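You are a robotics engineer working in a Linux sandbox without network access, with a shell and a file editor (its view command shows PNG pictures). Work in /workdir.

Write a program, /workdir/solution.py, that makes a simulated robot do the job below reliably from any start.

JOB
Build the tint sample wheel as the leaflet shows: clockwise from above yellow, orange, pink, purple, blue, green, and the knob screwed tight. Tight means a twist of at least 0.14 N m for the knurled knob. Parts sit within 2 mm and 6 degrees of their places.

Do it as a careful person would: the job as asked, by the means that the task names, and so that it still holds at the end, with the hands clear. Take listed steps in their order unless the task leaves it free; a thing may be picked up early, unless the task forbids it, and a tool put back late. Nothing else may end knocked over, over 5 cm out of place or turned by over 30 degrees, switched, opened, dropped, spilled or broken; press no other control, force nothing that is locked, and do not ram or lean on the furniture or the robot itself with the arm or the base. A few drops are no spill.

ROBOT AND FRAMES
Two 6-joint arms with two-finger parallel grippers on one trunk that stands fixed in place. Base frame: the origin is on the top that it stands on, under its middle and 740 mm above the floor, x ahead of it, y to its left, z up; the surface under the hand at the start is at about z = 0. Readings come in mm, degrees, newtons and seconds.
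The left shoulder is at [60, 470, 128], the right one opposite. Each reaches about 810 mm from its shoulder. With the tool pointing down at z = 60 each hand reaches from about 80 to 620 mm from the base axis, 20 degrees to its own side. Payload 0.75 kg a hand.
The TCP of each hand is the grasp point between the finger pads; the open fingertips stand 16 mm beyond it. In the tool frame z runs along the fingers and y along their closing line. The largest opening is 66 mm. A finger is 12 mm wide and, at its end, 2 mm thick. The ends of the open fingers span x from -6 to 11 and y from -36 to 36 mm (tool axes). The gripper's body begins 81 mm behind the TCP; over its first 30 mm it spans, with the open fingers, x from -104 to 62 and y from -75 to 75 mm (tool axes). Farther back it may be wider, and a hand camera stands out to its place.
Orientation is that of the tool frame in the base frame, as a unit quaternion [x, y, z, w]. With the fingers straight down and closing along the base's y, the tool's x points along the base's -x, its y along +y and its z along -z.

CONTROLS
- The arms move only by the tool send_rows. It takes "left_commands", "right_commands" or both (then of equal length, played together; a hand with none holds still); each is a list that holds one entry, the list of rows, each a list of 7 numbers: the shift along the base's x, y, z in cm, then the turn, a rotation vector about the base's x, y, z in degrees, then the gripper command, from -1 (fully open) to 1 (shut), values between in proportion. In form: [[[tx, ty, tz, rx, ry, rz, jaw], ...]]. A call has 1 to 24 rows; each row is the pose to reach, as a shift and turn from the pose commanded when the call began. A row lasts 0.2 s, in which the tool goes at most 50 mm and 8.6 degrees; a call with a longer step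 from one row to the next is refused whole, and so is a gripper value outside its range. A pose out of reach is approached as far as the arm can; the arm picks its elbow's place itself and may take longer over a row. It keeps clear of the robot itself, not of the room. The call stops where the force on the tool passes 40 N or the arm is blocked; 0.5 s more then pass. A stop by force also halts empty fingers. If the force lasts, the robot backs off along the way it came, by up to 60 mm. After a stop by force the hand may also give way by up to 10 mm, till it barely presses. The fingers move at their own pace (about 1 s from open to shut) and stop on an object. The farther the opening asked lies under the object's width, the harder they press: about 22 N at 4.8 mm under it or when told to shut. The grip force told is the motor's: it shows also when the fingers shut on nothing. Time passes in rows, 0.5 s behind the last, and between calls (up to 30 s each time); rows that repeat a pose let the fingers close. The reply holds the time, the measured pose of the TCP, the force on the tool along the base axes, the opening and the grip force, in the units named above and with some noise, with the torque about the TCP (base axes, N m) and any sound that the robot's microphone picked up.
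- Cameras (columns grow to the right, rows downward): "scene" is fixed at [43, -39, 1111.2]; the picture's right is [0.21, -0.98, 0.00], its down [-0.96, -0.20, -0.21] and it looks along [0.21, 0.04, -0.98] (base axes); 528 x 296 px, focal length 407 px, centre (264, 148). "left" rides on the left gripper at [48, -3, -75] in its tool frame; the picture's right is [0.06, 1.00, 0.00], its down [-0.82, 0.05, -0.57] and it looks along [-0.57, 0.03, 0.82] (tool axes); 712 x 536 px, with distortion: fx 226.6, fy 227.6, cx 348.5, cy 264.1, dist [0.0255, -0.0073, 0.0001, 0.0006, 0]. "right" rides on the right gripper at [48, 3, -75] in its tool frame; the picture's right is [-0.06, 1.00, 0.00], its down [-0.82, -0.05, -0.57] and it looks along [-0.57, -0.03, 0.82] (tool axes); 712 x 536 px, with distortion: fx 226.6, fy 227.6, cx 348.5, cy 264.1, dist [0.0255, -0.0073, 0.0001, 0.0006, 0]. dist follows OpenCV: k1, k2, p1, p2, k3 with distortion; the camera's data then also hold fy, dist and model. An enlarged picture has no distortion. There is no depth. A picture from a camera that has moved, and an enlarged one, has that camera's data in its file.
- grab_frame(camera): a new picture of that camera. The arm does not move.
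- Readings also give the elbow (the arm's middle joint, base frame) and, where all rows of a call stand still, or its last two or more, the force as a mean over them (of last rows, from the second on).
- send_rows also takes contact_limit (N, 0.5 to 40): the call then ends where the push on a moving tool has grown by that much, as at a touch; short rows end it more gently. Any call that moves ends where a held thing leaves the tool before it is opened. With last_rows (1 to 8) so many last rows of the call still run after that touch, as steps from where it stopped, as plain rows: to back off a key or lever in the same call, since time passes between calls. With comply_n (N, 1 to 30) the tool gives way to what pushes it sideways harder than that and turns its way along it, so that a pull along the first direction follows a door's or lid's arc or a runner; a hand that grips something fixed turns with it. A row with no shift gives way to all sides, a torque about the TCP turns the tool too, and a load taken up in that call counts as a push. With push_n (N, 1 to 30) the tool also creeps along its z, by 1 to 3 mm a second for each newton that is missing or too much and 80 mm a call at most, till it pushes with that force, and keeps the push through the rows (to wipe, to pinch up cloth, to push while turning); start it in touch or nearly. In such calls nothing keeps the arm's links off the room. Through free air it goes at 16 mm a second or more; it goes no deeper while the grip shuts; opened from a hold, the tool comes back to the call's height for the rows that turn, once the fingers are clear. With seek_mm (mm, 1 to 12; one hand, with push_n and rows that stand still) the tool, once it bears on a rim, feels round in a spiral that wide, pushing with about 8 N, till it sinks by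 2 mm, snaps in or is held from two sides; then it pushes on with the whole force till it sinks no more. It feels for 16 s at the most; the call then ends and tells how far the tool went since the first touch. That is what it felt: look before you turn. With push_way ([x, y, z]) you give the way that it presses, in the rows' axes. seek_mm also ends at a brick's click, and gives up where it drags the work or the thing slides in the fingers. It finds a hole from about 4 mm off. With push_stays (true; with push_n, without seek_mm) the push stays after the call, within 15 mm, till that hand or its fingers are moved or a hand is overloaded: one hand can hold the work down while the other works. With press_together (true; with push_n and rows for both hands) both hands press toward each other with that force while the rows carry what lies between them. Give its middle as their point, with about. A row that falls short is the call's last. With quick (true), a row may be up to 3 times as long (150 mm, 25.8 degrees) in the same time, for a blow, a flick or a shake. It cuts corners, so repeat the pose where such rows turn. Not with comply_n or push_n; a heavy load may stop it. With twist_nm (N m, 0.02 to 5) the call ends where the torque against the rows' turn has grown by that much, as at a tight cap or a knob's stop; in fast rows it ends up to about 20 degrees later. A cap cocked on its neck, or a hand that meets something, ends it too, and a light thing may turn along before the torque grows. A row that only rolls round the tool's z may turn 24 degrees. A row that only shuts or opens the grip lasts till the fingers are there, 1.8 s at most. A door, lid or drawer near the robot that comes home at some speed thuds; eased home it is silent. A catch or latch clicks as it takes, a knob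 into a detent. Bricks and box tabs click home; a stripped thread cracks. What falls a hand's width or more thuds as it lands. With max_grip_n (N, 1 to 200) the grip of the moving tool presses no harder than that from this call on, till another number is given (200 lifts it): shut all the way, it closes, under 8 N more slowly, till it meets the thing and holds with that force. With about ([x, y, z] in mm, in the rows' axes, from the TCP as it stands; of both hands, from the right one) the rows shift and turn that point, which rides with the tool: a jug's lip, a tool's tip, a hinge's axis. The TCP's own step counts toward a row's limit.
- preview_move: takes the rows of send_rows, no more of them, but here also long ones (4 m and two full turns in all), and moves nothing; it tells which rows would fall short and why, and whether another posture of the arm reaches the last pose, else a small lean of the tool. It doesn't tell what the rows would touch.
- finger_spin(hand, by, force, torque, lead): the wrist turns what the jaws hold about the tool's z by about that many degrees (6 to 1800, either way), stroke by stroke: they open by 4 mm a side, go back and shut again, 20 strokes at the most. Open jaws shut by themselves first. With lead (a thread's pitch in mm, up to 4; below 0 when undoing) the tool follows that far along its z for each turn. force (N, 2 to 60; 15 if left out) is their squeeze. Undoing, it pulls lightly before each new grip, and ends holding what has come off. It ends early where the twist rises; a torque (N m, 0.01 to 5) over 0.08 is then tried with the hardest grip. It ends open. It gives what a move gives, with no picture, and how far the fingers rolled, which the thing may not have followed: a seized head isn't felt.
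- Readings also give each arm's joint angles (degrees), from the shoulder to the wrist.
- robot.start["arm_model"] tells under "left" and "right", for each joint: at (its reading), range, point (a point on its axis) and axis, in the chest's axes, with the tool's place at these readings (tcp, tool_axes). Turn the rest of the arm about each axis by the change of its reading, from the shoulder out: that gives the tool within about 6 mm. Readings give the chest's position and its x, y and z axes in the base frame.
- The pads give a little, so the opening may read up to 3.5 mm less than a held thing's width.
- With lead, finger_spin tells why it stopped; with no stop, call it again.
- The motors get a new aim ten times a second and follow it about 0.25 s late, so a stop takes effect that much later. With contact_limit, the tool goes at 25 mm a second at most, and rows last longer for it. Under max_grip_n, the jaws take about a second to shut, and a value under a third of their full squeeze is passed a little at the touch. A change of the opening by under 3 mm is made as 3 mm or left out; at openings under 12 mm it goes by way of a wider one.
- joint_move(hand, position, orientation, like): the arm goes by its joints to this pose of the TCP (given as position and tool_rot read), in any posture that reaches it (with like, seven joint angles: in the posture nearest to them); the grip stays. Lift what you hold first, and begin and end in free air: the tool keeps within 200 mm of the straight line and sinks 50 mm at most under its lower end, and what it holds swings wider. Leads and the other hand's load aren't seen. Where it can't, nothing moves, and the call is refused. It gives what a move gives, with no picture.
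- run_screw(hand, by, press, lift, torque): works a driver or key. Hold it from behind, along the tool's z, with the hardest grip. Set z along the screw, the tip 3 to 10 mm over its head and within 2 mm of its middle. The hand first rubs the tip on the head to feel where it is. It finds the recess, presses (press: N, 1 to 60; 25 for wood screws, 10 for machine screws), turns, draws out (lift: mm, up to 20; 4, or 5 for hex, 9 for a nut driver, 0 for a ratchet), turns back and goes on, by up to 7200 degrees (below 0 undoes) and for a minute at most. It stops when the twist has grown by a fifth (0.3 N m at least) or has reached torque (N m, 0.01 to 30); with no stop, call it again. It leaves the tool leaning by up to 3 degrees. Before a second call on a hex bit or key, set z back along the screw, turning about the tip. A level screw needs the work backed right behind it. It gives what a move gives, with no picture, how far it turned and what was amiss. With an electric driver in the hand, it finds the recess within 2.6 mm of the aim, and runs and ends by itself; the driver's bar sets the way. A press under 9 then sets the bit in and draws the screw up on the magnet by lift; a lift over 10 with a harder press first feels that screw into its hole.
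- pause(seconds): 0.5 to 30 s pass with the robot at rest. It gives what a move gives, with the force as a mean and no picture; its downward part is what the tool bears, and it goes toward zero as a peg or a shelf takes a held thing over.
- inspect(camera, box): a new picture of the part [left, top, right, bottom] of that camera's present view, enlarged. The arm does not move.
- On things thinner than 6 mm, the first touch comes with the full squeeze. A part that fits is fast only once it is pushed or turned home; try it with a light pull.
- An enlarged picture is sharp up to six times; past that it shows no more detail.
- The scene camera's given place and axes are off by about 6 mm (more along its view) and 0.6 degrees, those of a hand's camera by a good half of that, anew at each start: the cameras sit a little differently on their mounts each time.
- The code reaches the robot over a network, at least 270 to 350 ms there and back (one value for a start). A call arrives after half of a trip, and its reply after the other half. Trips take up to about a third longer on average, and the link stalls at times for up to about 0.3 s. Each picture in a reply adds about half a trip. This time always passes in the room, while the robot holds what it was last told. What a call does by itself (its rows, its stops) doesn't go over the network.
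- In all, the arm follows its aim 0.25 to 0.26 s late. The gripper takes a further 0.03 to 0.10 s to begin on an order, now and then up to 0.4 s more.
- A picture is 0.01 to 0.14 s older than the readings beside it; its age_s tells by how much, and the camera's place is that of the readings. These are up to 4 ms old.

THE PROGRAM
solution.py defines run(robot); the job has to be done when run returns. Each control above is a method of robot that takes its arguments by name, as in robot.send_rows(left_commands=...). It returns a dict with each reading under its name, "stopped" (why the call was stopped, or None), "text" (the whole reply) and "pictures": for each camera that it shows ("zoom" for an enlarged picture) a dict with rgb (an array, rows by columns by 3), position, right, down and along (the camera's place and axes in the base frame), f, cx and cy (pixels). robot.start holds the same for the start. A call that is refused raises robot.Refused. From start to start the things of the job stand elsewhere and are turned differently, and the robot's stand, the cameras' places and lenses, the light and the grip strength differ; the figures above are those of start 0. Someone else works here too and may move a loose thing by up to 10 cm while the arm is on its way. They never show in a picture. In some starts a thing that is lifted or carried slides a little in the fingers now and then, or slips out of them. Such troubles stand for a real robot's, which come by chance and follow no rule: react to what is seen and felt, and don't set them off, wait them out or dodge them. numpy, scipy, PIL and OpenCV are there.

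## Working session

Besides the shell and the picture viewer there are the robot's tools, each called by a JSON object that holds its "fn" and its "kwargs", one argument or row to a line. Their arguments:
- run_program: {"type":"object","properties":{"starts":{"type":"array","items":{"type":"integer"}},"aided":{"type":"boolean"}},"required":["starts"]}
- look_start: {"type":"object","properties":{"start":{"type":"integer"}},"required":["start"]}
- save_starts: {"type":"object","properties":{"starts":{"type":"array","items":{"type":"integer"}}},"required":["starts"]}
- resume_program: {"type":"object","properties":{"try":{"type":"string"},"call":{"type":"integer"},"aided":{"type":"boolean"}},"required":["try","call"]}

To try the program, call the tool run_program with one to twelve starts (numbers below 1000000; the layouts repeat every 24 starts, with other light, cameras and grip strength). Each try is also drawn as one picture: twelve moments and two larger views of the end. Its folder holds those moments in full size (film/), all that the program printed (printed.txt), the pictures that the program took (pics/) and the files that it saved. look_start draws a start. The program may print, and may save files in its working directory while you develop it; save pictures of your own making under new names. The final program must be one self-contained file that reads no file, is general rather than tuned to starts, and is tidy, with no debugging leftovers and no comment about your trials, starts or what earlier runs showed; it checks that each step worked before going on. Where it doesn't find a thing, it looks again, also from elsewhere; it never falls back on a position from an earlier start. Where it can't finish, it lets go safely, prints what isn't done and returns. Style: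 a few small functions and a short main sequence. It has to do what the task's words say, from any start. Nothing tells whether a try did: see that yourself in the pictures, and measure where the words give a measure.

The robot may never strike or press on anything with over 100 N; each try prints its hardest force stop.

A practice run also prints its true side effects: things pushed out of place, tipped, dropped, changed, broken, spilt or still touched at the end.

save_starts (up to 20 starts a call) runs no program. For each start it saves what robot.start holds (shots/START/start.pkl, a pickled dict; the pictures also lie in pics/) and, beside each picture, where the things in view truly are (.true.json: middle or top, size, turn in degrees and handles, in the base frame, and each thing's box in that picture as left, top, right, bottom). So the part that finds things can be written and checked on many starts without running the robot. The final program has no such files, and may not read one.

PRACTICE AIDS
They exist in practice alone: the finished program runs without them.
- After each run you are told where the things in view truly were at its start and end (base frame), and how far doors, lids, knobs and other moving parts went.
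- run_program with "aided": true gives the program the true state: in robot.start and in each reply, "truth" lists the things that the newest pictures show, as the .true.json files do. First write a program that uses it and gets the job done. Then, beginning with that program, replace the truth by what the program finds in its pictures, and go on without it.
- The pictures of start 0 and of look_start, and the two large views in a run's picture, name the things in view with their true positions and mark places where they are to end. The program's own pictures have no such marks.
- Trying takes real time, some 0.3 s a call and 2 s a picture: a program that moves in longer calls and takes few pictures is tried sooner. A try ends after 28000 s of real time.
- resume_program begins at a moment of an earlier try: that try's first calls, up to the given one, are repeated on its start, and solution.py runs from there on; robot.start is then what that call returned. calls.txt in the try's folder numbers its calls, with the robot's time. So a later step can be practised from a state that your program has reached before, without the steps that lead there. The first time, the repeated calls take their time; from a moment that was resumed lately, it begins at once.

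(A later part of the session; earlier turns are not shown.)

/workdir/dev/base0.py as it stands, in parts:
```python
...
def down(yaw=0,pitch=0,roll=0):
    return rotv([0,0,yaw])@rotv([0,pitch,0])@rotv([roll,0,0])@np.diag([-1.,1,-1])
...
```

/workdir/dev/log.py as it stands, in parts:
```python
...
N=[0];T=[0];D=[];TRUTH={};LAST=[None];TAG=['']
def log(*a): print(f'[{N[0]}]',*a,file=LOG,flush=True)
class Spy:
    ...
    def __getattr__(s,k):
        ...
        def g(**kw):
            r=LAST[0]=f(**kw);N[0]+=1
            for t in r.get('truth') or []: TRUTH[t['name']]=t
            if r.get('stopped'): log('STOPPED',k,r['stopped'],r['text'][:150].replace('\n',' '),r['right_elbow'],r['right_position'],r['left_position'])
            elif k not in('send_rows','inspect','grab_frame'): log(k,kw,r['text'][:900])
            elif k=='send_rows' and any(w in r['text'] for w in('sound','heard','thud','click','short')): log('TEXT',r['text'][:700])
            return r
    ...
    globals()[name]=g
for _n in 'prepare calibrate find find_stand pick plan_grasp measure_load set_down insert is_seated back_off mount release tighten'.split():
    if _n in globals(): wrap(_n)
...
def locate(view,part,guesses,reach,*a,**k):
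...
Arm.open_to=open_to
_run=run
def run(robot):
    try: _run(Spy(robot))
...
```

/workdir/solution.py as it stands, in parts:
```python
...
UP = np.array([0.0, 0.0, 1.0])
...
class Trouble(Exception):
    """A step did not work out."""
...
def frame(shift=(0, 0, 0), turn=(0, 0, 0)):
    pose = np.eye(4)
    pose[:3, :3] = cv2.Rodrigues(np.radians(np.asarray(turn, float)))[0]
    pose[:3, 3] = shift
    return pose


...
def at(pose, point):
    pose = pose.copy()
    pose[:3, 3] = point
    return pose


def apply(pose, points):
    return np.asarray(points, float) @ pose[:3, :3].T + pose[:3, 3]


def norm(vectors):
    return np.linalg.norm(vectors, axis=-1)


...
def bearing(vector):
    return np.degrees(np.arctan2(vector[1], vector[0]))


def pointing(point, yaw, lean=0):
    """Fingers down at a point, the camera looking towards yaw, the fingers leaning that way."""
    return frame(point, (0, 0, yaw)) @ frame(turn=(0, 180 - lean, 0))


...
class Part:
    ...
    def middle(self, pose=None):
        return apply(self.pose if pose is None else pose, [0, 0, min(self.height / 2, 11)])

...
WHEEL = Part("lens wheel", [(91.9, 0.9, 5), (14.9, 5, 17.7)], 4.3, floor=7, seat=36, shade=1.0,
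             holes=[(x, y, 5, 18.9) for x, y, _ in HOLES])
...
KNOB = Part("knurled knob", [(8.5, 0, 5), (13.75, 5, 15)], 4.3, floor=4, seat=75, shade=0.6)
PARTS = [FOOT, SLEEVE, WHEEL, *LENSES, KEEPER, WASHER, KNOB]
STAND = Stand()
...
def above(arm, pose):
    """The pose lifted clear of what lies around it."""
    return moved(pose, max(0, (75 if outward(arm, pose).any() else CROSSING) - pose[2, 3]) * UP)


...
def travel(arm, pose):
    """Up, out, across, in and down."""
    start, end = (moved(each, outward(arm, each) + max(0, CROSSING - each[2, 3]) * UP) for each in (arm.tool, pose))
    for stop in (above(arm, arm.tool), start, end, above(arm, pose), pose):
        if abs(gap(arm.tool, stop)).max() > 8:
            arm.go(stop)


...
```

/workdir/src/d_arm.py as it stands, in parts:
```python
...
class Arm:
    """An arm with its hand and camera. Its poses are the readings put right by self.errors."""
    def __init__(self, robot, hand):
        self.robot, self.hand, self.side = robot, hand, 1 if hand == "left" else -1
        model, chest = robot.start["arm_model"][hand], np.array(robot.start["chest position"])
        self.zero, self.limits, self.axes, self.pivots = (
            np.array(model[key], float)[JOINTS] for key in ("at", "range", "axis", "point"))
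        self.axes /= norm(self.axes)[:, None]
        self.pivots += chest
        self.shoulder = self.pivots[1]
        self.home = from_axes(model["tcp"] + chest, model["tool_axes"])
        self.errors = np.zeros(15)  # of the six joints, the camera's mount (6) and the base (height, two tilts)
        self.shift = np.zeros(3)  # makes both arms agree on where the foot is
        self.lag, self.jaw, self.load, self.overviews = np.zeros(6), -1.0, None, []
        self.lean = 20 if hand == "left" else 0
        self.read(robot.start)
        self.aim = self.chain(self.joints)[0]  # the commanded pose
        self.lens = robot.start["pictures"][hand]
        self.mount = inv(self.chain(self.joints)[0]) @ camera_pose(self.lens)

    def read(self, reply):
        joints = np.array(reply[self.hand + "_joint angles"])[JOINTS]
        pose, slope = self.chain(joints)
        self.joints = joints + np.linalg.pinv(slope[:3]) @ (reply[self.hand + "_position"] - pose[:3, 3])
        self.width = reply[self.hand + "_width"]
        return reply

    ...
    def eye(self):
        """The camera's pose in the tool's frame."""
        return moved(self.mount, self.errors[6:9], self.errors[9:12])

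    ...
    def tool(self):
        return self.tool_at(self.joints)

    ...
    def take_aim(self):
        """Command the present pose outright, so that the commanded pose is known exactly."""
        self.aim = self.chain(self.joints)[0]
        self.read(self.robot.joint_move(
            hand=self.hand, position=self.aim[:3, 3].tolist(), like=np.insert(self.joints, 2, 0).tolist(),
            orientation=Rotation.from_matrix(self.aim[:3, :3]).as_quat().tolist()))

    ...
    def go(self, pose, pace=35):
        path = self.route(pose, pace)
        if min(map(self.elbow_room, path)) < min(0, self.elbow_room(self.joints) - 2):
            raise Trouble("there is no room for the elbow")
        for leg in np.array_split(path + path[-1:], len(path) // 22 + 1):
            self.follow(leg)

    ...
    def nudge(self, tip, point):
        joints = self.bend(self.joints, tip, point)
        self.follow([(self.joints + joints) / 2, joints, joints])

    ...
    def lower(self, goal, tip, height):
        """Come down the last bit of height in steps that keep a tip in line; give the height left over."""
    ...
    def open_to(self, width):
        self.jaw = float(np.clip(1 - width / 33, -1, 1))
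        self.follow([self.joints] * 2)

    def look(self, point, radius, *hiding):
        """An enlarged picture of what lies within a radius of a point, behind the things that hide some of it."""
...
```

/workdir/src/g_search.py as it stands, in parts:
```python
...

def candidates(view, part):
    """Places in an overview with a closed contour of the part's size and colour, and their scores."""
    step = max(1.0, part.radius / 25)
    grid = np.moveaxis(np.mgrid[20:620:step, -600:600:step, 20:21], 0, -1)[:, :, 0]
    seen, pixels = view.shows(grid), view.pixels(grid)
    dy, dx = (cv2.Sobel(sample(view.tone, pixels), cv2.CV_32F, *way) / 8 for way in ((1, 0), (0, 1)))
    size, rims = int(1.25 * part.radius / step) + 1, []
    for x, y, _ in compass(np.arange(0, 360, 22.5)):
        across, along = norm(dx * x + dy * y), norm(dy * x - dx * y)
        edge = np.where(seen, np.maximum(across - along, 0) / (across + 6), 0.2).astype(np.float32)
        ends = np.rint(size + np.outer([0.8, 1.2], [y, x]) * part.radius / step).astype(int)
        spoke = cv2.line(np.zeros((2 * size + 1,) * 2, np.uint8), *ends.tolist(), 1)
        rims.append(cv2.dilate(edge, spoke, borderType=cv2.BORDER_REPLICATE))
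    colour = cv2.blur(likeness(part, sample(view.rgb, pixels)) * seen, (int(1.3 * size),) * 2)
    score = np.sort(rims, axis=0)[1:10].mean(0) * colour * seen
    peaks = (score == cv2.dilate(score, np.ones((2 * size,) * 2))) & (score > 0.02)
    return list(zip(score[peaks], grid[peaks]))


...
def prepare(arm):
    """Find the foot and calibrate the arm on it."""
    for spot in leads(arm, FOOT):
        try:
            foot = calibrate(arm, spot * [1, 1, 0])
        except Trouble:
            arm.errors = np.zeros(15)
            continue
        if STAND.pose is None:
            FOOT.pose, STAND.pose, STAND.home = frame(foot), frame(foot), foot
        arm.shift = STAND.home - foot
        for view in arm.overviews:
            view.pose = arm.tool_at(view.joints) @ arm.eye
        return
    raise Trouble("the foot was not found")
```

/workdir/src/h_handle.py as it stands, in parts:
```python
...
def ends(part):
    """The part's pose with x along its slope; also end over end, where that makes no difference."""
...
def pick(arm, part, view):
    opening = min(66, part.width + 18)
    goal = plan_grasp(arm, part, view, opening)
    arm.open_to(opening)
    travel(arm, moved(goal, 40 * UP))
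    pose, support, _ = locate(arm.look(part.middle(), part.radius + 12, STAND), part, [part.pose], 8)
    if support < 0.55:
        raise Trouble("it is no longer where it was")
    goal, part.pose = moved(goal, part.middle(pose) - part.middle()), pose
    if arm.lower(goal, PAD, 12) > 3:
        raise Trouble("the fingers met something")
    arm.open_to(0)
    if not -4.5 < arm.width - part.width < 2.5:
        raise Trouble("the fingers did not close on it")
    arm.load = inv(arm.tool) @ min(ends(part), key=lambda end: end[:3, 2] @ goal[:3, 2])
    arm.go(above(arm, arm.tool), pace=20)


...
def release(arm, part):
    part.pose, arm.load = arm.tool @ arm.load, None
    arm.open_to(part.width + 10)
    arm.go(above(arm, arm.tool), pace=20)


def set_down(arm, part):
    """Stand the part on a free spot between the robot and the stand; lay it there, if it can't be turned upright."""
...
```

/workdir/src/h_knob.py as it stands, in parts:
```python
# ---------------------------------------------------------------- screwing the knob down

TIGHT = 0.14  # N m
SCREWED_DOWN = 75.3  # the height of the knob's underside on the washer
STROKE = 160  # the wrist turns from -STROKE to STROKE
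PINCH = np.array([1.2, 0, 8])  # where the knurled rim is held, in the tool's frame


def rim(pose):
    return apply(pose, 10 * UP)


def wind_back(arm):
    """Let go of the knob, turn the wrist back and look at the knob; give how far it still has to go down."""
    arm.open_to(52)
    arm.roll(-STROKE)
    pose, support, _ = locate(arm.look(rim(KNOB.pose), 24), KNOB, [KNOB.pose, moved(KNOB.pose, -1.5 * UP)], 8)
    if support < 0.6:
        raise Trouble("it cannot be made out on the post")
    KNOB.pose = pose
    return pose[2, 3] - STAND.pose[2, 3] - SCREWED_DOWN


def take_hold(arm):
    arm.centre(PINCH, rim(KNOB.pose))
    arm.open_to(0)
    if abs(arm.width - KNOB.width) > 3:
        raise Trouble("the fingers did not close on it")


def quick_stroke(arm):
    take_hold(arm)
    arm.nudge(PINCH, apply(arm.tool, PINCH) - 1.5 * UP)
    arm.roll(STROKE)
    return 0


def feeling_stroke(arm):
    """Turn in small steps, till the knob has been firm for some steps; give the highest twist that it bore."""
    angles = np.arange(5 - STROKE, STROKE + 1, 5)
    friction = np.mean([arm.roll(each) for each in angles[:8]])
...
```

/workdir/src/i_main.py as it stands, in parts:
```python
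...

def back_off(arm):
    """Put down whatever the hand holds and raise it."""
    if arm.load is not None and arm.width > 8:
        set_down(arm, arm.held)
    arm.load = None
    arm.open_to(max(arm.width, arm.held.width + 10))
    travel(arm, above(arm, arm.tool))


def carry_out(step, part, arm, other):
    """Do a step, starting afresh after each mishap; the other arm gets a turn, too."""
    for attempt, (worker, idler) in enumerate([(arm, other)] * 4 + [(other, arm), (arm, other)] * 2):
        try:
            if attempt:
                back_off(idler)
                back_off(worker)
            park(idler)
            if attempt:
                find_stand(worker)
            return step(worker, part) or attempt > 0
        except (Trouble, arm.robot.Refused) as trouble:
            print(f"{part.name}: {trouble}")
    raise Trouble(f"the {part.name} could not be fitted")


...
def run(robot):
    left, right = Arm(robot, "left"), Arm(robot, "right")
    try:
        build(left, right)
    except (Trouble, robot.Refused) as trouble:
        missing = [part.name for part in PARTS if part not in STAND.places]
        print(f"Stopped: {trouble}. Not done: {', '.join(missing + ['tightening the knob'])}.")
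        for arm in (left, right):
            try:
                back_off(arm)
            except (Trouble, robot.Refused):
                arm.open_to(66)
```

```bash
cd /workdir && python3 - <<'E'
s=open('src/d_arm.py').read()
s=s.replace('''        self.lag, self.jaw, self.load, self.overviews = np.zeros(6), -1.0, None, []
''','''        self.lag, self.jaw, self.overviews = np.zeros(6), -1.0, []
        self.held, self.load = None, None  # the part in the fingers, and its pose in the tool's frame
''')
open('src/d_arm.py','w').write(s)

s=open('src/g_search.py').read()
s=s.replace('''def candidates(view, part):''','''def resting(points):
    """The points at about the height at which a loose part would be seen there."""
    on_wheel = STAND.holes and norm((points - STAND.pose[:3, 3])[..., :2]) < WHEEL.radius
    return points * [1, 1, 0] + np.where(on_wheel, 58, 20)[..., None] * UP


def candidates(view, part):''')
s=s.replace("grid = np.moveaxis(np.mgrid[20:620:step, -600:600:step, 20:21], 0, -1)[:, :, 0]","grid = resting(np.moveaxis(np.mgrid[20:620:step, -600:600:step, 0:1], 0, -1)[:, :, 0])")
s=s.replace('''        arm.shift = STAND.home - foot
''','''        if norm(STAND.home - foot) < 25:
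            arm.shift = STAND.home - foot
        STAND.pose = frame(foot + arm.shift)
''')
s=s.replace("FOOT.pose, STAND.pose, STAND.home = frame(foot), frame(foot), foot","FOOT.pose, STAND.home = frame(foot), foot")
open('src/g_search.py','w').write(s)

s=open('src/h_handle.py').read()
s=s.replace('''    arm.load = inv(arm.tool) @ min(ends(part)''','''    arm.held, arm.load = part, inv(arm.tool) @ min(ends(part)''')
s=s.replace("part.pose, arm.load = arm.tool @ arm.load, None","part.pose, arm.held = arm.tool @ arm.load, None")
open('src/h_handle.py','w').write(s)

open('src/h_knob.py','w').write('''# ---------------------------------------------------------------- screwing the knob down

TIGHT = 0.14  # N m
SCREWED_DOWN = 75.3  # the height of the knob's underside when it bears on the washer
STROKE = 160  # the wrist turns from -STROKE to STROKE
PINCH = np.array([1.2, 0, 8])  # where the middle of the knurled rim is held, in the tool's frame
RIM = 10 * UP  # that middle, in the knob's frame


def sight_knob(arm, reach):
    """Measure the knob on the post; give how far it still has to go down."""
    guesses = [STAND.pose @ frame(height * UP) for height in np.linspace(SCREWED_DOWN, KNOB.seat, 5)]
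    pose, support, _ = locate(arm.look(apply(guesses[2], RIM), KNOB.radius + 4 + reach), KNOB, guesses, reach)
    if support < 0.6:
        raise Trouble("it cannot be made out on the post")
    KNOB.pose, STAND.pose = pose, at(STAND.pose, [*pose[:2, 3], STAND.pose[2, 3]])
    return pose[2, 3] - STAND.pose[2, 3] - SCREWED_DOWN


def take_hold(arm):
    arm.centre(PINCH, apply(KNOB.pose, RIM))
    arm.open_to(0)
    if abs(arm.width - KNOB.width) > 3:
        raise Trouble("the fingers did not close on it")


def quick_stroke(arm):
    take_hold(arm)
    arm.nudge(PINCH, apply(arm.tool, PINCH) - 1.5 * UP)
    arm.roll(STROKE)


def feeling_stroke(arm):
    """Turn in small steps, and a few more once the knob resists. Tells whether it bore the twist asked for."""
    angles = np.arange(5 - STROKE, STROKE + 1, 5)
    friction = np.mean([arm.roll(each) for each in angles[:8]])
    take_hold(arm)
    twists = [0, 0]
    for each in angles[8:]:
        twists.append(arm.roll(each) - friction)
        means = np.convolve(twists, np.ones(3) / 3, "valid")
        if (means[:-5] > 0.7 * TIGHT).any():
            return means.max() > TIGHT
    return False


def screw_down(arm, knob):
    """Screw the knob down stroke by stroke, until it is felt to be tight and seen to be down."""
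    STAND.places.pop(knob, None)
    upright = pointing((0, 0, 0), bearing(STAND.pose[:3, 3] - arm.shoulder))
    travel(arm, at(upright, apply(STAND.pose, 145 * UP)))
    arm.open_to(52)
    arm.take_aim()
    sight_knob(arm, 16)
    arm.lower(at(upright, apply(knob.pose, RIM) - apply(upright, PINCH)), PINCH, 14)
    tight = False
    for _ in range(16):
        arm.open_to(52)
        arm.roll(-STROKE)
        to_go = sight_knob(arm, 7)
        if tight and to_go < 1.3:
            STAND.places[knob] = SCREWED_DOWN * UP
            return arm.go(above(arm, arm.tool), pace=20)
        tight = quick_stroke(arm) if to_go > 2 else feeling_stroke(arm)
    raise Trouble("it does not get tight")
''')

s=open('src/i_main.py').read()
a=s.index("def back_off"); b=s.index("def carry_out")
s=s[:a]+'''def back_off(arm):
    """Put down whatever the hand holds, and raise it."""
    if arm.held and arm.width > 8:
        set_down(arm, arm.held)
    elif arm.held:
        arm.held.pose = frame(resting(arm.tool[:3, 3]) - arm.held.middle(np.eye(4)))
        arm.held, arm.overviews = None, []
    if arm.jaw > 0.9:
        arm.open_to(arm.width + 16)
    travel(arm, above(arm, arm.tool))


'''+s[b:]
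s=s.replace('''        missing = [part.name for part in PARTS if part not in STAND.places]
        print(f"Stopped: {trouble}. Not done: {', '.join(missing + ['tightening the knob'])}.")''','''        missing = [part.name for part in PARTS if part not in STAND.places]
        print(f"Stopped: {trouble}. Not fitted: {', '.join(missing)}.")''')
open('src/i_main.py','w').write(s)

s=open('dev/log.py').read()
s=s.replace("back_off mount release tighten","back_off fit release screw_down sight_knob quick_stroke feeling_stroke")
s=s.replace("""            elif k not in('send_rows','inspect','grab_frame'): log(k,kw,r['text'][:900])""","""            elif k not in('send_rows','inspect','grab_frame'): log(k)""")
s=s.replace("r['text'][:150].replace('\\n',' '),","")
s=s.replace("log('TEXT',r['text'][:700])","log('TEXT',[l for l in r['text'].splitlines() if not l.startswith(('left_','right_','chest','t:'))])")
s=s.replace("_run=run\n",'''_roll=Arm.roll;TW=[]
def roll(s,to):
    r=_roll(s,to);TW.append(round(float(r),2))
    if abs(to)==STROKE or TAG[-1]!='feeling_stroke': log('   roll',to,'tcp',s.tool[:3,3],'tilt',s.tool[:2,2],TW);TW.clear()
    return r
Arm.roll=roll
_centre=Arm.centre
def centre(s,tip,p):
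    _centre(s,tip,p);log('   centre',apply(s.tool,tip)-p)
Arm.centre=centre
_co=carry_out
def carry_out(step,part,arm,other):
    import copy
    def dump(a):
        d={k:v for k,v in vars(a).items() if k not in('robot','overviews','held','lens')};d['held']=a.held and a.held.name;return d
    pickle.dump(dict(arms={a.hand:dump(a) for a in(arm,other)},poses={p.name:p.pose for p in PARTS},stand=(STAND.pose,STAND.home,{p.name:v for p,v in STAND.places.items()})),open(f'state_{N[0]:03d}_{part.name.split()[0]}.pkl','wb'))
    return _co(step,part,arm,other)
_run=run
''')
open('dev/log.py','w').write(s)
E
python3 build.py dev/log.py; python3 -m pyflakes solution.py 2>&1 | head; grep -n "STAND.pose is" src/*.py
```

```text
1188 lines
python3.13: No module named pyflakes
src/g_search.py:43:    return arm.look(point, 180, *[STAND] * (STAND.pose is not None))
src/g_search.py:124:        if STAND.pose is None:
```

{"fn": "run_program", "kwargs": {
  "starts": [0,1,2,4,5,6]
}}

```text
start 0: the program ran to its end; ended at 1195 s after 721 calls; force stops 0; side effects: none; picture: runs/023_start0/film.png
truly, at the start (base frame, mm): spacer sleeve middle [212.0, 130.0, 11.0], turned -64.0 degrees; lens wheel middle [389.0, 275.0, 27.0], turned -87.0 degrees; yellow sample lens middle [319.0, -337.0, 21.0], turned 28.0 degrees; orange sample lens middle [247.0, -226.0, 21.0], turned -56.0 degrees; pink sample lens middle [339.0, -403.0, 21.0], turned -90.0 degrees; purple sample lens middle [215.0, -446.0, 11.0], turned 19.0 degrees; blue sample lens middle [339.0, -247.0, 21.0], turned -90.0 degrees; green sample lens middle [202.0, -327.0, 9.0], turned 89.0 degrees; keeper disc middle [429.0, -257.0, 20.0], turned -90.0 degrees; nylon washer middle [429.0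, -350.0, 22.0], turned -90.0 degrees; knurled knob middle [460.0, -393.0, 20.0], turned -22.0 degrees; right tint wheel parts board middle [359.0, -325.0, 12.0], turned -90.0 degrees; left tint wheel parts board middle [372.0, 256.0, 12.0], turned -87.0 degrees
truly, at the end (base frame, mm): lens wheel middle [361.0, -55.0, 45.0], turned -160.0 degrees; yellow sample lens middle [424.0, -67.0, 45.0], turned 13.0 degrees; orange sample lens middle [383.0, -116.0, 45.0], turned -100.0 degrees; pink sample lens middle [319.0, -105.0, 45.0], turned -122.0 degrees; purple sample lens middle [297.0, -44.0, 45.0], turned 117.0 degrees; blue sample lens middle [339.0, 5.0, 45.0], turned -104.0 degrees; green sample lens middle [401.0, -7.0, 45.0], turned 8.0 degrees; keeper disc middle [361.0, -55.0, 62.0], turned -56.0 degrees; nylon washer middle [361.0, -55.0, 72.0], turned 156.0 degrees; knurled knob middle [361.0, -55.0, 83.0], turned -2.0 degrees; right tint wheel parts board middle [358.0, -325.0, 12.0], turned -90.0 degrees; left tint wheel parts board middle [370.0, 257.0, 12.0], turned -87.0 degrees
calls 721 cpu 75

start 1: the program ran to its end; ended at 1176 s after 699 calls; force stops 0; side effects: none; picture: runs/023_start1/film.png
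truly, at the start (base frame, mm): spacer sleeve middle [163.0, 205.0, 11.0], turned 86.0 degrees; lens wheel middle [365.0, 323.0, 21.0], turned -59.0 degrees; yellow sample lens middle [317.0, -347.0, 21.0], turned 63.0 degrees; orange sample lens middle [125.0, -313.0, 9.0], turned -149.0 degrees; pink sample lens middle [278.0, -459.0, 17.0], turned -16.0 degrees; purple sample lens middle [214.0, -374.0, 21.0], turned 132.0 degrees; blue sample lens middle [267.0, -227.0, 21.0], turned 11.0 degrees; green sample lens middle [170.0, -240.0, 15.0], turned 109.0 degrees; keeper disc middle [372.0, -194.0, 19.0], turned -180.0 degrees; nylon washer middle [379.0, -350.0, 22.0], turned -90.0 degrees; knurled knob middle [430.0, -431.0, 20.0], turned -138.0 degrees; right tint wheel parts board middle [309.0, -325.0, 12.0], turned -90.0 degrees; left tint wheel parts board middle [328.0, 210.0, 12.0], turned -95.0 degrees; wheel foot middle [309.0, -45.0, 45.0], turned -90.0 degrees
truly, at the end (base frame, mm): lens wheel middle [310.0, -57.0, 45.0], turned -88.0 degrees; yellow sample lens middle [375.0, -56.0, 45.0], turned 42.0 degrees; orange sample lens middle [344.0, -112.0, 45.0], turned 146.0 degrees; pink sample lens middle [280.0, -114.0, 45.0], turned 118.0 degrees; purple sample lens middle [246.0, -58.0, 45.0], turned 166.0 degrees; blue sample lens middle [277.0, -3.0, 45.0], turned -21.0 degrees; green sample lens middle [340.0, -1.0, 45.0], turned -22.0 degrees; keeper disc middle [311.0, -57.0, 62.0], turned 150.0 degrees; nylon washer middle [310.0, -57.0, 72.0], turned -126.0 degrees; knurled knob middle [311.0, -57.0, 83.0], turned -165.0 degrees; right tint wheel parts board middle [309.0, -325.0, 12.0], turned -90.0 degrees; left tint wheel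 parts board middle [328.0, 210.0, 12.0], turned -95.0 degrees
calls 699 cpu 72

start 2: the program ran to its end; ended at 1271 s after 754 calls; force stops 0; side effects: none; picture: runs/023_start2/film.png
truly, at the start (base frame, mm): spacer sleeve middle [167.0, 176.0, 12.0], turned -102.0 degrees; lens wheel middle [344.0, 216.0, 27.0], turned -98.0 degrees; yellow sample lens middle [289.0, -325.0, 21.0], turned -90.0 degrees; orange sample lens middle [217.0, -247.0, 21.0], turned -90.0 degrees; pink sample lens middle [326.0, -395.0, 21.0], turned -116.0 degrees; purple sample lens middle [201.0, -379.0, 21.0], turned 134.0 degrees; blue sample lens middle [289.0, -247.0, 21.0], turned -90.0 degrees; green sample lens middle [135.0, -304.0, 9.0], turned -68.0 degrees; keeper disc middle [379.0, -257.0, 20.0], turned -90.0 degrees; nylon washer middle [379.0, -350.0, 22.0], turned -90.0 degrees; knurled knob middle [395.0, -448.0, 20.0], turned 127.0 degrees; wheel foot middle [309.0, -45.0, 45.0], turned -90.0 degrees; right tint wheel parts board middle [309.0, -325.0, 12.0], turned -90.0 degrees; left tint wheel parts board middle [324.0, 201.0, 12.0], turned -98.0 degrees; tint wheel leaflet middle [579.0, -45.0, 133.0], turned -90.0 degrees
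truly, at the end (base frame, mm): spacer sleeve middle [306.0, -42.0, 25.0], turned -66.0 degrees; lens wheel middle [306.0, -42.0, 45.0], turned -127.0 degrees; yellow sample lens middle [357.0, -80.0, 45.0], turned -110.0 degrees; orange sample lens middle [298.0, -106.0, 45.0], turned -121.0 degrees; pink sample lens middle [248.0, -68.0, 45.0], turned -44.0 degrees; purple sample lens middle [255.0, -3.0, 45.0], turned -170.0 degrees; blue sample lens middle [313.0, 21.0, 45.0], turned -80.0 degrees; green sample lens middle [365.0, -17.0, 45.0], turned -36.0 degrees; keeper disc middle [306.0, -42.0, 62.0], turned -126.0 degrees; nylon washer middle [307.0, -41.0, 72.0], turned -112.0 degrees; knurled knob middle [307.0, -42.0, 83.0], turned -173.0 degrees; right tint wheel parts board middle [308.0, -326.0, 12.0], turned -90.0 degrees; left tint wheel parts board middle [322.0, 201.0, 12.0], turned -97.0 degrees
orange lens: it is no longer where it was
calls 754 cpu 94

start 4: the program ran to its end; ended at 1083 s after 618 calls; force stops 0; side effects: none; picture: runs/023_start4/film.png
truly, at the start (base frame, mm): spacer sleeve middle [138.0, 168.0, 11.0], turned 86.0 degrees; lens wheel middle [335.0, 350.0, 21.0], turned 0.0 degrees; yellow sample lens middle [242.0, -349.0, 21.0], turned -118.0 degrees; orange sample lens middle [138.0, -301.0, 9.0], turned -22.0 degrees; pink sample lens middle [292.0, -445.0, 21.0], turned 79.0 degrees; purple sample lens middle [227.0, -270.0, 21.0], turned 13.0 degrees; blue sample lens middle [294.0, -251.0, 21.0], turned -90.0 degrees; green sample lens middle [126.0, -220.0, 9.0], turned -106.0 degrees; keeper disc middle [384.0, -261.0, 20.0], turned -90.0 degrees; nylon washer middle [384.0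, -354.0, 22.0], turned -90.0 degrees; knurled knob middle [315.0, -387.0, 20.0], turned 169.0 degrees; right tint wheel parts board middle [314.0, -329.0, 12.0], turned -90.0 degrees; left tint wheel parts board middle [313.0, 230.0, 12.0], turned -84.0 degrees; red tape gun middle [223.0, 829.0, 29.0], turned 10.0 degrees
truly, at the end (base frame, mm): lens wheel middle [307.0, -50.0, 45.0], turned -19.0 degrees; yellow sample lens middle [371.0, -38.0, 45.0], turned -162.0 degrees; orange sample lens middle [349.0, -98.0, 45.0], turned -78.0 degrees; pink sample lens middle [286.0, -110.0, 45.0], turned 143.0 degrees; purple sample lens middle [245.0, -62.0, 45.0], turned -43.0 degrees; blue sample lens middle [266.0, -2.0, 45.0], turned -84.0 degrees; green sample lens middle [329.0, 10.0, 45.0], turned -77.0 degrees; keeper disc middle [308.0, -50.0, 62.0], turned -51.0 degrees; nylon washer middle [308.0, -50.0, 72.0], turned -113.0 degrees; knurled knob middle [308.0, -50.0, 83.0], turned 129.0 degrees; right tint wheel parts board middle [312.0, -331.0, 12.0], turned -90.0 degrees; left tint wheel parts board middle [313.0, 230.0, 12.0], turned -84.0 degrees
calls 618 cpu 72

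start 5: the program ran to its end; ended at 1338 s after 758 calls; force stops 0; side effects: none; picture: runs/023_start5/film.png
truly, at the start (base frame, mm): spacer sleeve middle [222.0, 186.0, 12.0], turned 89.0 degrees; lens wheel middle [400.0, 237.0, 27.0], turned -90.0 degrees; yellow sample lens middle [339.0, -325.0, 21.0], turned -90.0 degrees; orange sample lens middle [244.0, -188.0, 15.0], turned 176.0 degrees; pink sample lens middle [454.0, -467.0, 14.0], turned -111.0 degrees; purple sample lens middle [188.0, -425.0, 9.0], turned -26.0 degrees; blue sample lens middle [333.0, -207.0, 21.0], turned 52.0 degrees; green sample lens middle [206.0, -300.0, 9.0], turned -169.0 degrees; keeper disc middle [429.0, -257.0, 20.0], turned -90.0 degrees; nylon washer middle [429.0, -350.0, 22.0], turned -90.0 degrees; knurled knob middle [402.0, -395.0, 20.0], turned 48.0 degrees; right tint wheel parts board middle [359.0, -325.0, 12.0], turned -90.0 degrees; left tint wheel parts board middle [383.0, 219.0, 12.0], turned -90.0 degrees; wheel foot middle [359.0, -45.0, 45.0], turned -90.0 degrees; red tape gun middle [273.0, 829.0, 29.0], turned 10.0 degrees
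truly, at the end (base frame, mm): lens wheel middle [358.0, -58.0, 45.0], turned -129.0 degrees; yellow sample lens middle [408.0, -98.0, 45.0], turned -136.0 degrees; orange sample lens middle [348.0, -121.0, 45.0], turned 64.0 degrees; pink sample lens middle [299.0, -81.0, 45.0], turned -169.0 degrees; purple sample lens middle [308.0, -18.0, 45.0], turned 9.0 degrees; blue sample lens middle [367.0, 5.0, 45.0], turned 51.0 degrees; green sample lens middle [417.0, -35.0, 45.0], turned -145.0 degrees; keeper disc middle [358.0, -58.0, 62.0], turned -119.0 degrees; nylon washer middle [358.0, -58.0, 72.0], turned -133.0 degrees; knurled knob middle [359.0, -58.0, 83.0], turned 95.0 degrees; right tint wheel parts board middle [358.0, -325.0, 12.0], turned -90.0 degrees; left tint wheel parts board middle [381.0, 221.0, 12.0], turned -89.0 degrees
orange lens: the stand is no longer where it was
calls 758 cpu 85

start 6: the program ran to its end; ended at 1455 s after 824 calls; force stops 0; side effects: none; picture: runs/023_start6/film.png
truly, at the start (base frame, mm): spacer sleeve middle [230.0, 103.0, 12.0], turned -87.0 degrees; lens wheel middle [387.0, 332.0, 21.0], turned 52.0 degrees; yellow sample lens middle [354.0, -368.0, 21.0], turned -141.0 degrees; orange sample lens middle [192.0, -210.0, 9.0], turned -120.0 degrees; pink sample lens middle [308.0, -460.0, 16.0], turned -82.0 degrees; purple sample lens middle [199.0, -447.0, 9.0], turned -150.0 degrees; blue sample lens middle [407.0, -462.0, 15.0], turned 129.0 degrees; green sample lens middle [211.0, -305.0, 9.0], turned 81.0 degrees; keeper disc middle [429.0, -257.0, 20.0], turned -90.0 degrees; nylon washer middle [429.0, -350.0, 22.0], turned -90.0 degrees; knurled knob middle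 [473.0, -360.0, 20.0], turned -9.0 degrees; wheel foot middle [359.0, -45.0, 45.0], turned -90.0 degrees; right tint wheel parts board middle [359.0, -325.0, 12.0], turned -90.0 degrees; left tint wheel parts board middle [382.0, 215.0, 12.0], turned -90.0 degrees; tint wheel leaflet middle [632.0, -58.0, 133.0], turned -91.0 degrees
truly, at the end (base frame, mm): spacer sleeve middle [358.0, -46.0, 25.0], turned 158.0 degrees; lens wheel middle [358.0, -46.0, 45.0], turned 1.0 degrees; yellow sample lens middle [412.0, -13.0, 45.0], turned -92.0 degrees; orange sample lens middle [414.0, -76.0, 45.0], turned -81.0 degrees; pink sample lens middle [359.0, -110.0, 45.0], turned 73.0 degrees; purple sample lens middle [303.0, -79.0, 45.0], turned -58.0 degrees; blue sample lens middle [302.0, -15.0, 45.0], turned -78.0 degrees; green sample lens middle [356.0, 18.0, 45.0], turned 155.0 degrees; keeper disc middle [358.0, -46.0, 62.0], turned -77.0 degrees; nylon washer middle [358.0, -45.0, 72.0], turned -35.0 degrees; knurled knob middle [358.0, -46.0, 83.0], turned -42.0 degrees; right tint wheel parts board middle [357.0, -325.0, 12.0], turned -90.0 degrees; left tint wheel parts board middle [382.0, 215.0, 12.0], turned -90.0 degrees
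spacer sleeve: the fingers did not close on it
purple lens: the fingers met something
calls 824 cpu 92
```

```bash
cd /workdir && sed -n '/> screw_down/,$p' runs/023_start0/log.txt | grep -v "^\[[0-9]*\]        \[\|> sight\|> quick\|open_to" | cut -c1-330
```

```text
[470] > screw_down right knurled knob
[473] joint_move
[474]    locate knurled knob sup 0.93 n 84 <[360.17 -43.36  82.1 ] z[0.   0.01 1.  ]> d [ 0.52  0.34  3.4  -0.23 -0.12  0.  ]
[474] < sight_knob 6.94
[478]    lower -> 0.23 tilt [-0.66  0.09  0.29] joints [55. 36. 60. -1. 85.  4.]
[480]    roll -160 tcp [360.61 -43.65 100.5 ] tilt [-0.   -0.02] [-0.07]
[481]    locate knurled knob sup 0.96 n 88 <[360.02 -43.47  81.82] z[-0. -0.  1.]> d [-0.31 -0.25  3.11  0.28 -0.22 -0.  ]
[481] < sight_knob 6.66
[483]    centre [ 0.49 -0.14  0.35]
[487]    roll 160 tcp [360.   -42.65  99.01] tilt [ 0.   -0.01] [0.07]
[490]    roll -160 tcp [359.2  -44.34  97.48] tilt [-0.   -0.02] [-0.09]
[491]    locate knurled knob sup 0.93 n 85 <[359.55 -43.47  80.76] z[0.01 0.   1.  ]> d [-0.64 -0.14  2.05  0.02  0.4  -0.  ]
[491] < sight_knob 5.60
[493]    centre [-0.17  0.31  0.52]
[497]    roll 160 tcp [360.01 -43.45  99.31] tilt [-0.   -0.02] [0.1]
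[500]    roll -160 tcp [359.5  -43.44  98.5 ] tilt [-0.   -0.02] [-0.04]
[501]    locate knurled knob sup 0.96 n 88 <[360.13 -43.44  79.65] z[-0.01  0.    1.  ]> d [ 0.42 -0.1   0.95 -0.08 -0.53  0.  ]
[501] < sight_knob 4.50
[506]    centre [0.14 0.07 0.22]
[510]    roll 160 tcp [361.02 -45.93  96.88] tilt [-0.   -0.02] [0.09]
[513]    roll -160 tcp [359.81 -46.13  95.37] tilt [-0.   -0.02] [-0.1]
[514]    locate knurled knob sup 0.98 n 89 <[361.19 -45.62  78.75] z[ 0.01 -0.    1.  ]> d [ 0.89 -2.32  0.04  0.19  0.19 -0.  ]
[514] < sight_knob 3.59
[520]    centre [-0.22  0.45  0.3 ]
[524]    roll 160 tcp [361.92 -49.23  96.21] tilt [-0.   -0.04] [0.13]
[527]    roll -160 tcp [360.6  -46.63  95.14] tilt [-0.   -0.03] [-0.07]
[528]    locate knurled knob sup 1.00 n 91 <[362.04 -48.31  77.3 ] z[-0.01 -0.01  1.  ]> d [ 0.69 -2.83 -1.41  0.61 -0.43 -0.  ]
[528] < sight_knob 2.14
[531]    centre [-0.35  0.29  0.67]
[535]    roll 160 tcp [362.31 -48.73  94.8 ] tilt [ 0.   -0.04] [0.1]
[538]    roll -160 tcp [361.3  -48.92  92.5 ] tilt [ 0.   -0.04] [-0.07]
[539]    locate knurled knob sup 0.99 n 90 <[362.09 -48.54  76.61] z[-0.   -0.01  1.  ]> d [-0.12 -0.37 -2.1   0.63 -0.31 -0.  ]
[539] < sight_knob 1.45
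[539] > feeling_stroke right
[551]    centre [-0.25 -0.22 -0.71]
[608]    roll 160 tcp [362.3  -49.72  93.77] tilt [ 0.   -0.04] [0.07, 0.1, 0.04, 0.08, 0.09, 0.03, 0.08, 0.07, 0.12, 0.08, 0.12, 0.12, 0.12, 0.1, 0.12, 0.16, 0.08, 0.08, 0.11, 0.13, 0.11, 0.13, 0.08, 0.09, 0.12, 0.14, 0.16, 0.09, 0.14, 0.07, 0.14, 0.12, 0.13, 0.13, 0.18, 0.13, 0.1, 0.1, 0.14, 0.11, 0.12, 0.13, 0.13, 0.1, 0.08, 
[608] < feeling_stroke False
[611]    roll -160 tcp [361.3  -48.13  95.59] tilt [ 0.   -0.04] [-0.09]
[612]    locate knurled knob sup 0.98 n 89 <[362.03 -49.47  75.56] z[-0.   -0.01  1.  ]> d [-0.22 -1.07 -3.15  0.51 -0.3  -0.  ]
[612] < sight_knob 0.40
[612] > feeling_stroke right
[621]    centre [ 0.22  0.15 -0.47]
[678]    roll 160 tcp [362.   -52.51  91.03] tilt [ 0.   -0.05] [0.09, 0.04, 0.09, 0.08, 0.13, 0.1, 0.06, 0.11, 0.13, 0.15, 0.1, 0.13, 0.13, 0.14, 0.13, 0.1, 0.08, 0.11, 0.14, 0.11, 0.13, 0.11, 0.13, 0.12, 0.11, 0.15, 0.11, 0.14, 0.1, 0.11, 0.13, 0.14, 0.14, 0.15, 0.14, 0.12, 0.14, 0.12, 0.09, 0.09, 0.11, 0.11, 0.11, 0.13, 0.12,
[678] < feeling_stroke False
[681]    roll -160 tcp [361.3  -51.31  90.15] tilt [ 0.   -0.05] [-0.1]
[682]    locate knurled knob sup 0.99 n 91 <[362.11 -53.31  74.57] z[-0.   -0.01  1.  ]> d [-0.09 -3.99 -4.14  0.59 -0.34 -0.  ]
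[682] < sight_knob -0.59
[682] > feeling_stroke right
[697]    centre [ 0.05 -0.24  0.85]
[714] < feeling_stroke True
[716]    roll -160 tcp [361.48 -51.82  92.52] tilt [ 0.01 -0.06] [0.06, 0.1, 0.06, 0.09, 0.03, 0.1, 0.1, 0.09, 0.11, 0.17, 0.11, 0.1, 0.09, 0.14, 0.14, 0.11, 0.14, 0.22, 0.23, 0.31, 0.27, 0.24, 0.17, 0.2, -0.06]
[717]    locate knurled knob sup 1.00 n 92 <[362.04 -53.36  74.44] z[-0.01 -0.01  1.  ]> d [-0.23 -0.18 -4.27  0.48 -0.61  0.  ]
[717] < sight_knob -0.72
```

View /workdir/runs/023_start0/film.png

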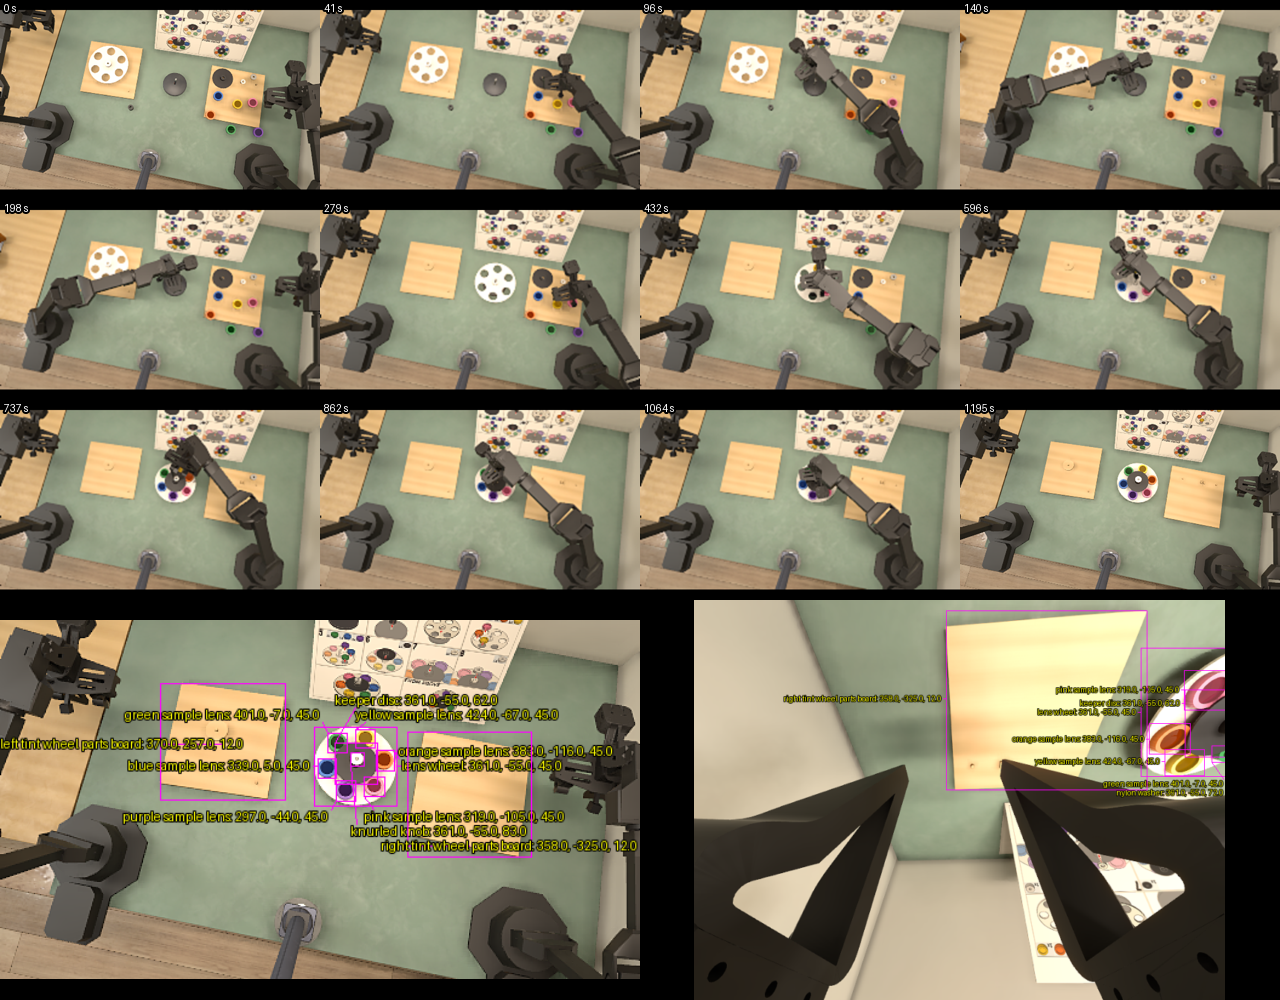

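```bash
cd /workdir; ls; wc -l src/*.py; cat build.py; ls runs | tail -20
```

```text
build.py
dev
mont.py
pics
runs
shots
solution.py
src
start0
   79 src/a_geometry.py
  107 src/b_parts.py
  127 src/c_view.py
  217 src/d_arm.py
   49 src/e_calibrate.py
   65 src/f_plan.py
  132 src/g_search.py
  172 src/h_handle.py
   65 src/h_knob.py
   60 src/i_main.py
 1073 total
import sys,glob
src=''.join(open(f).read().rstrip('\n')+'\n\n\n' for f in sorted(glob.glob('/workdir/src/*.py'))).rstrip('\n')+'\n'
for f in sys.argv[1:]: src+='\n\n'+open(f).read()
open('/workdir/solution.py','w').write(src)
compile(src,'solution.py','exec')
print(len(src.splitlines()),'lines')
014_start0
015_start0
016_start0
016_start1
016_start2
016_start3
017_start0
017_start1
017_start3
018_start0
019_start0
020_start0
021_start0
022_start0
023_start0
023_start1
023_start2
023_start4
023_start5
023_start6
```

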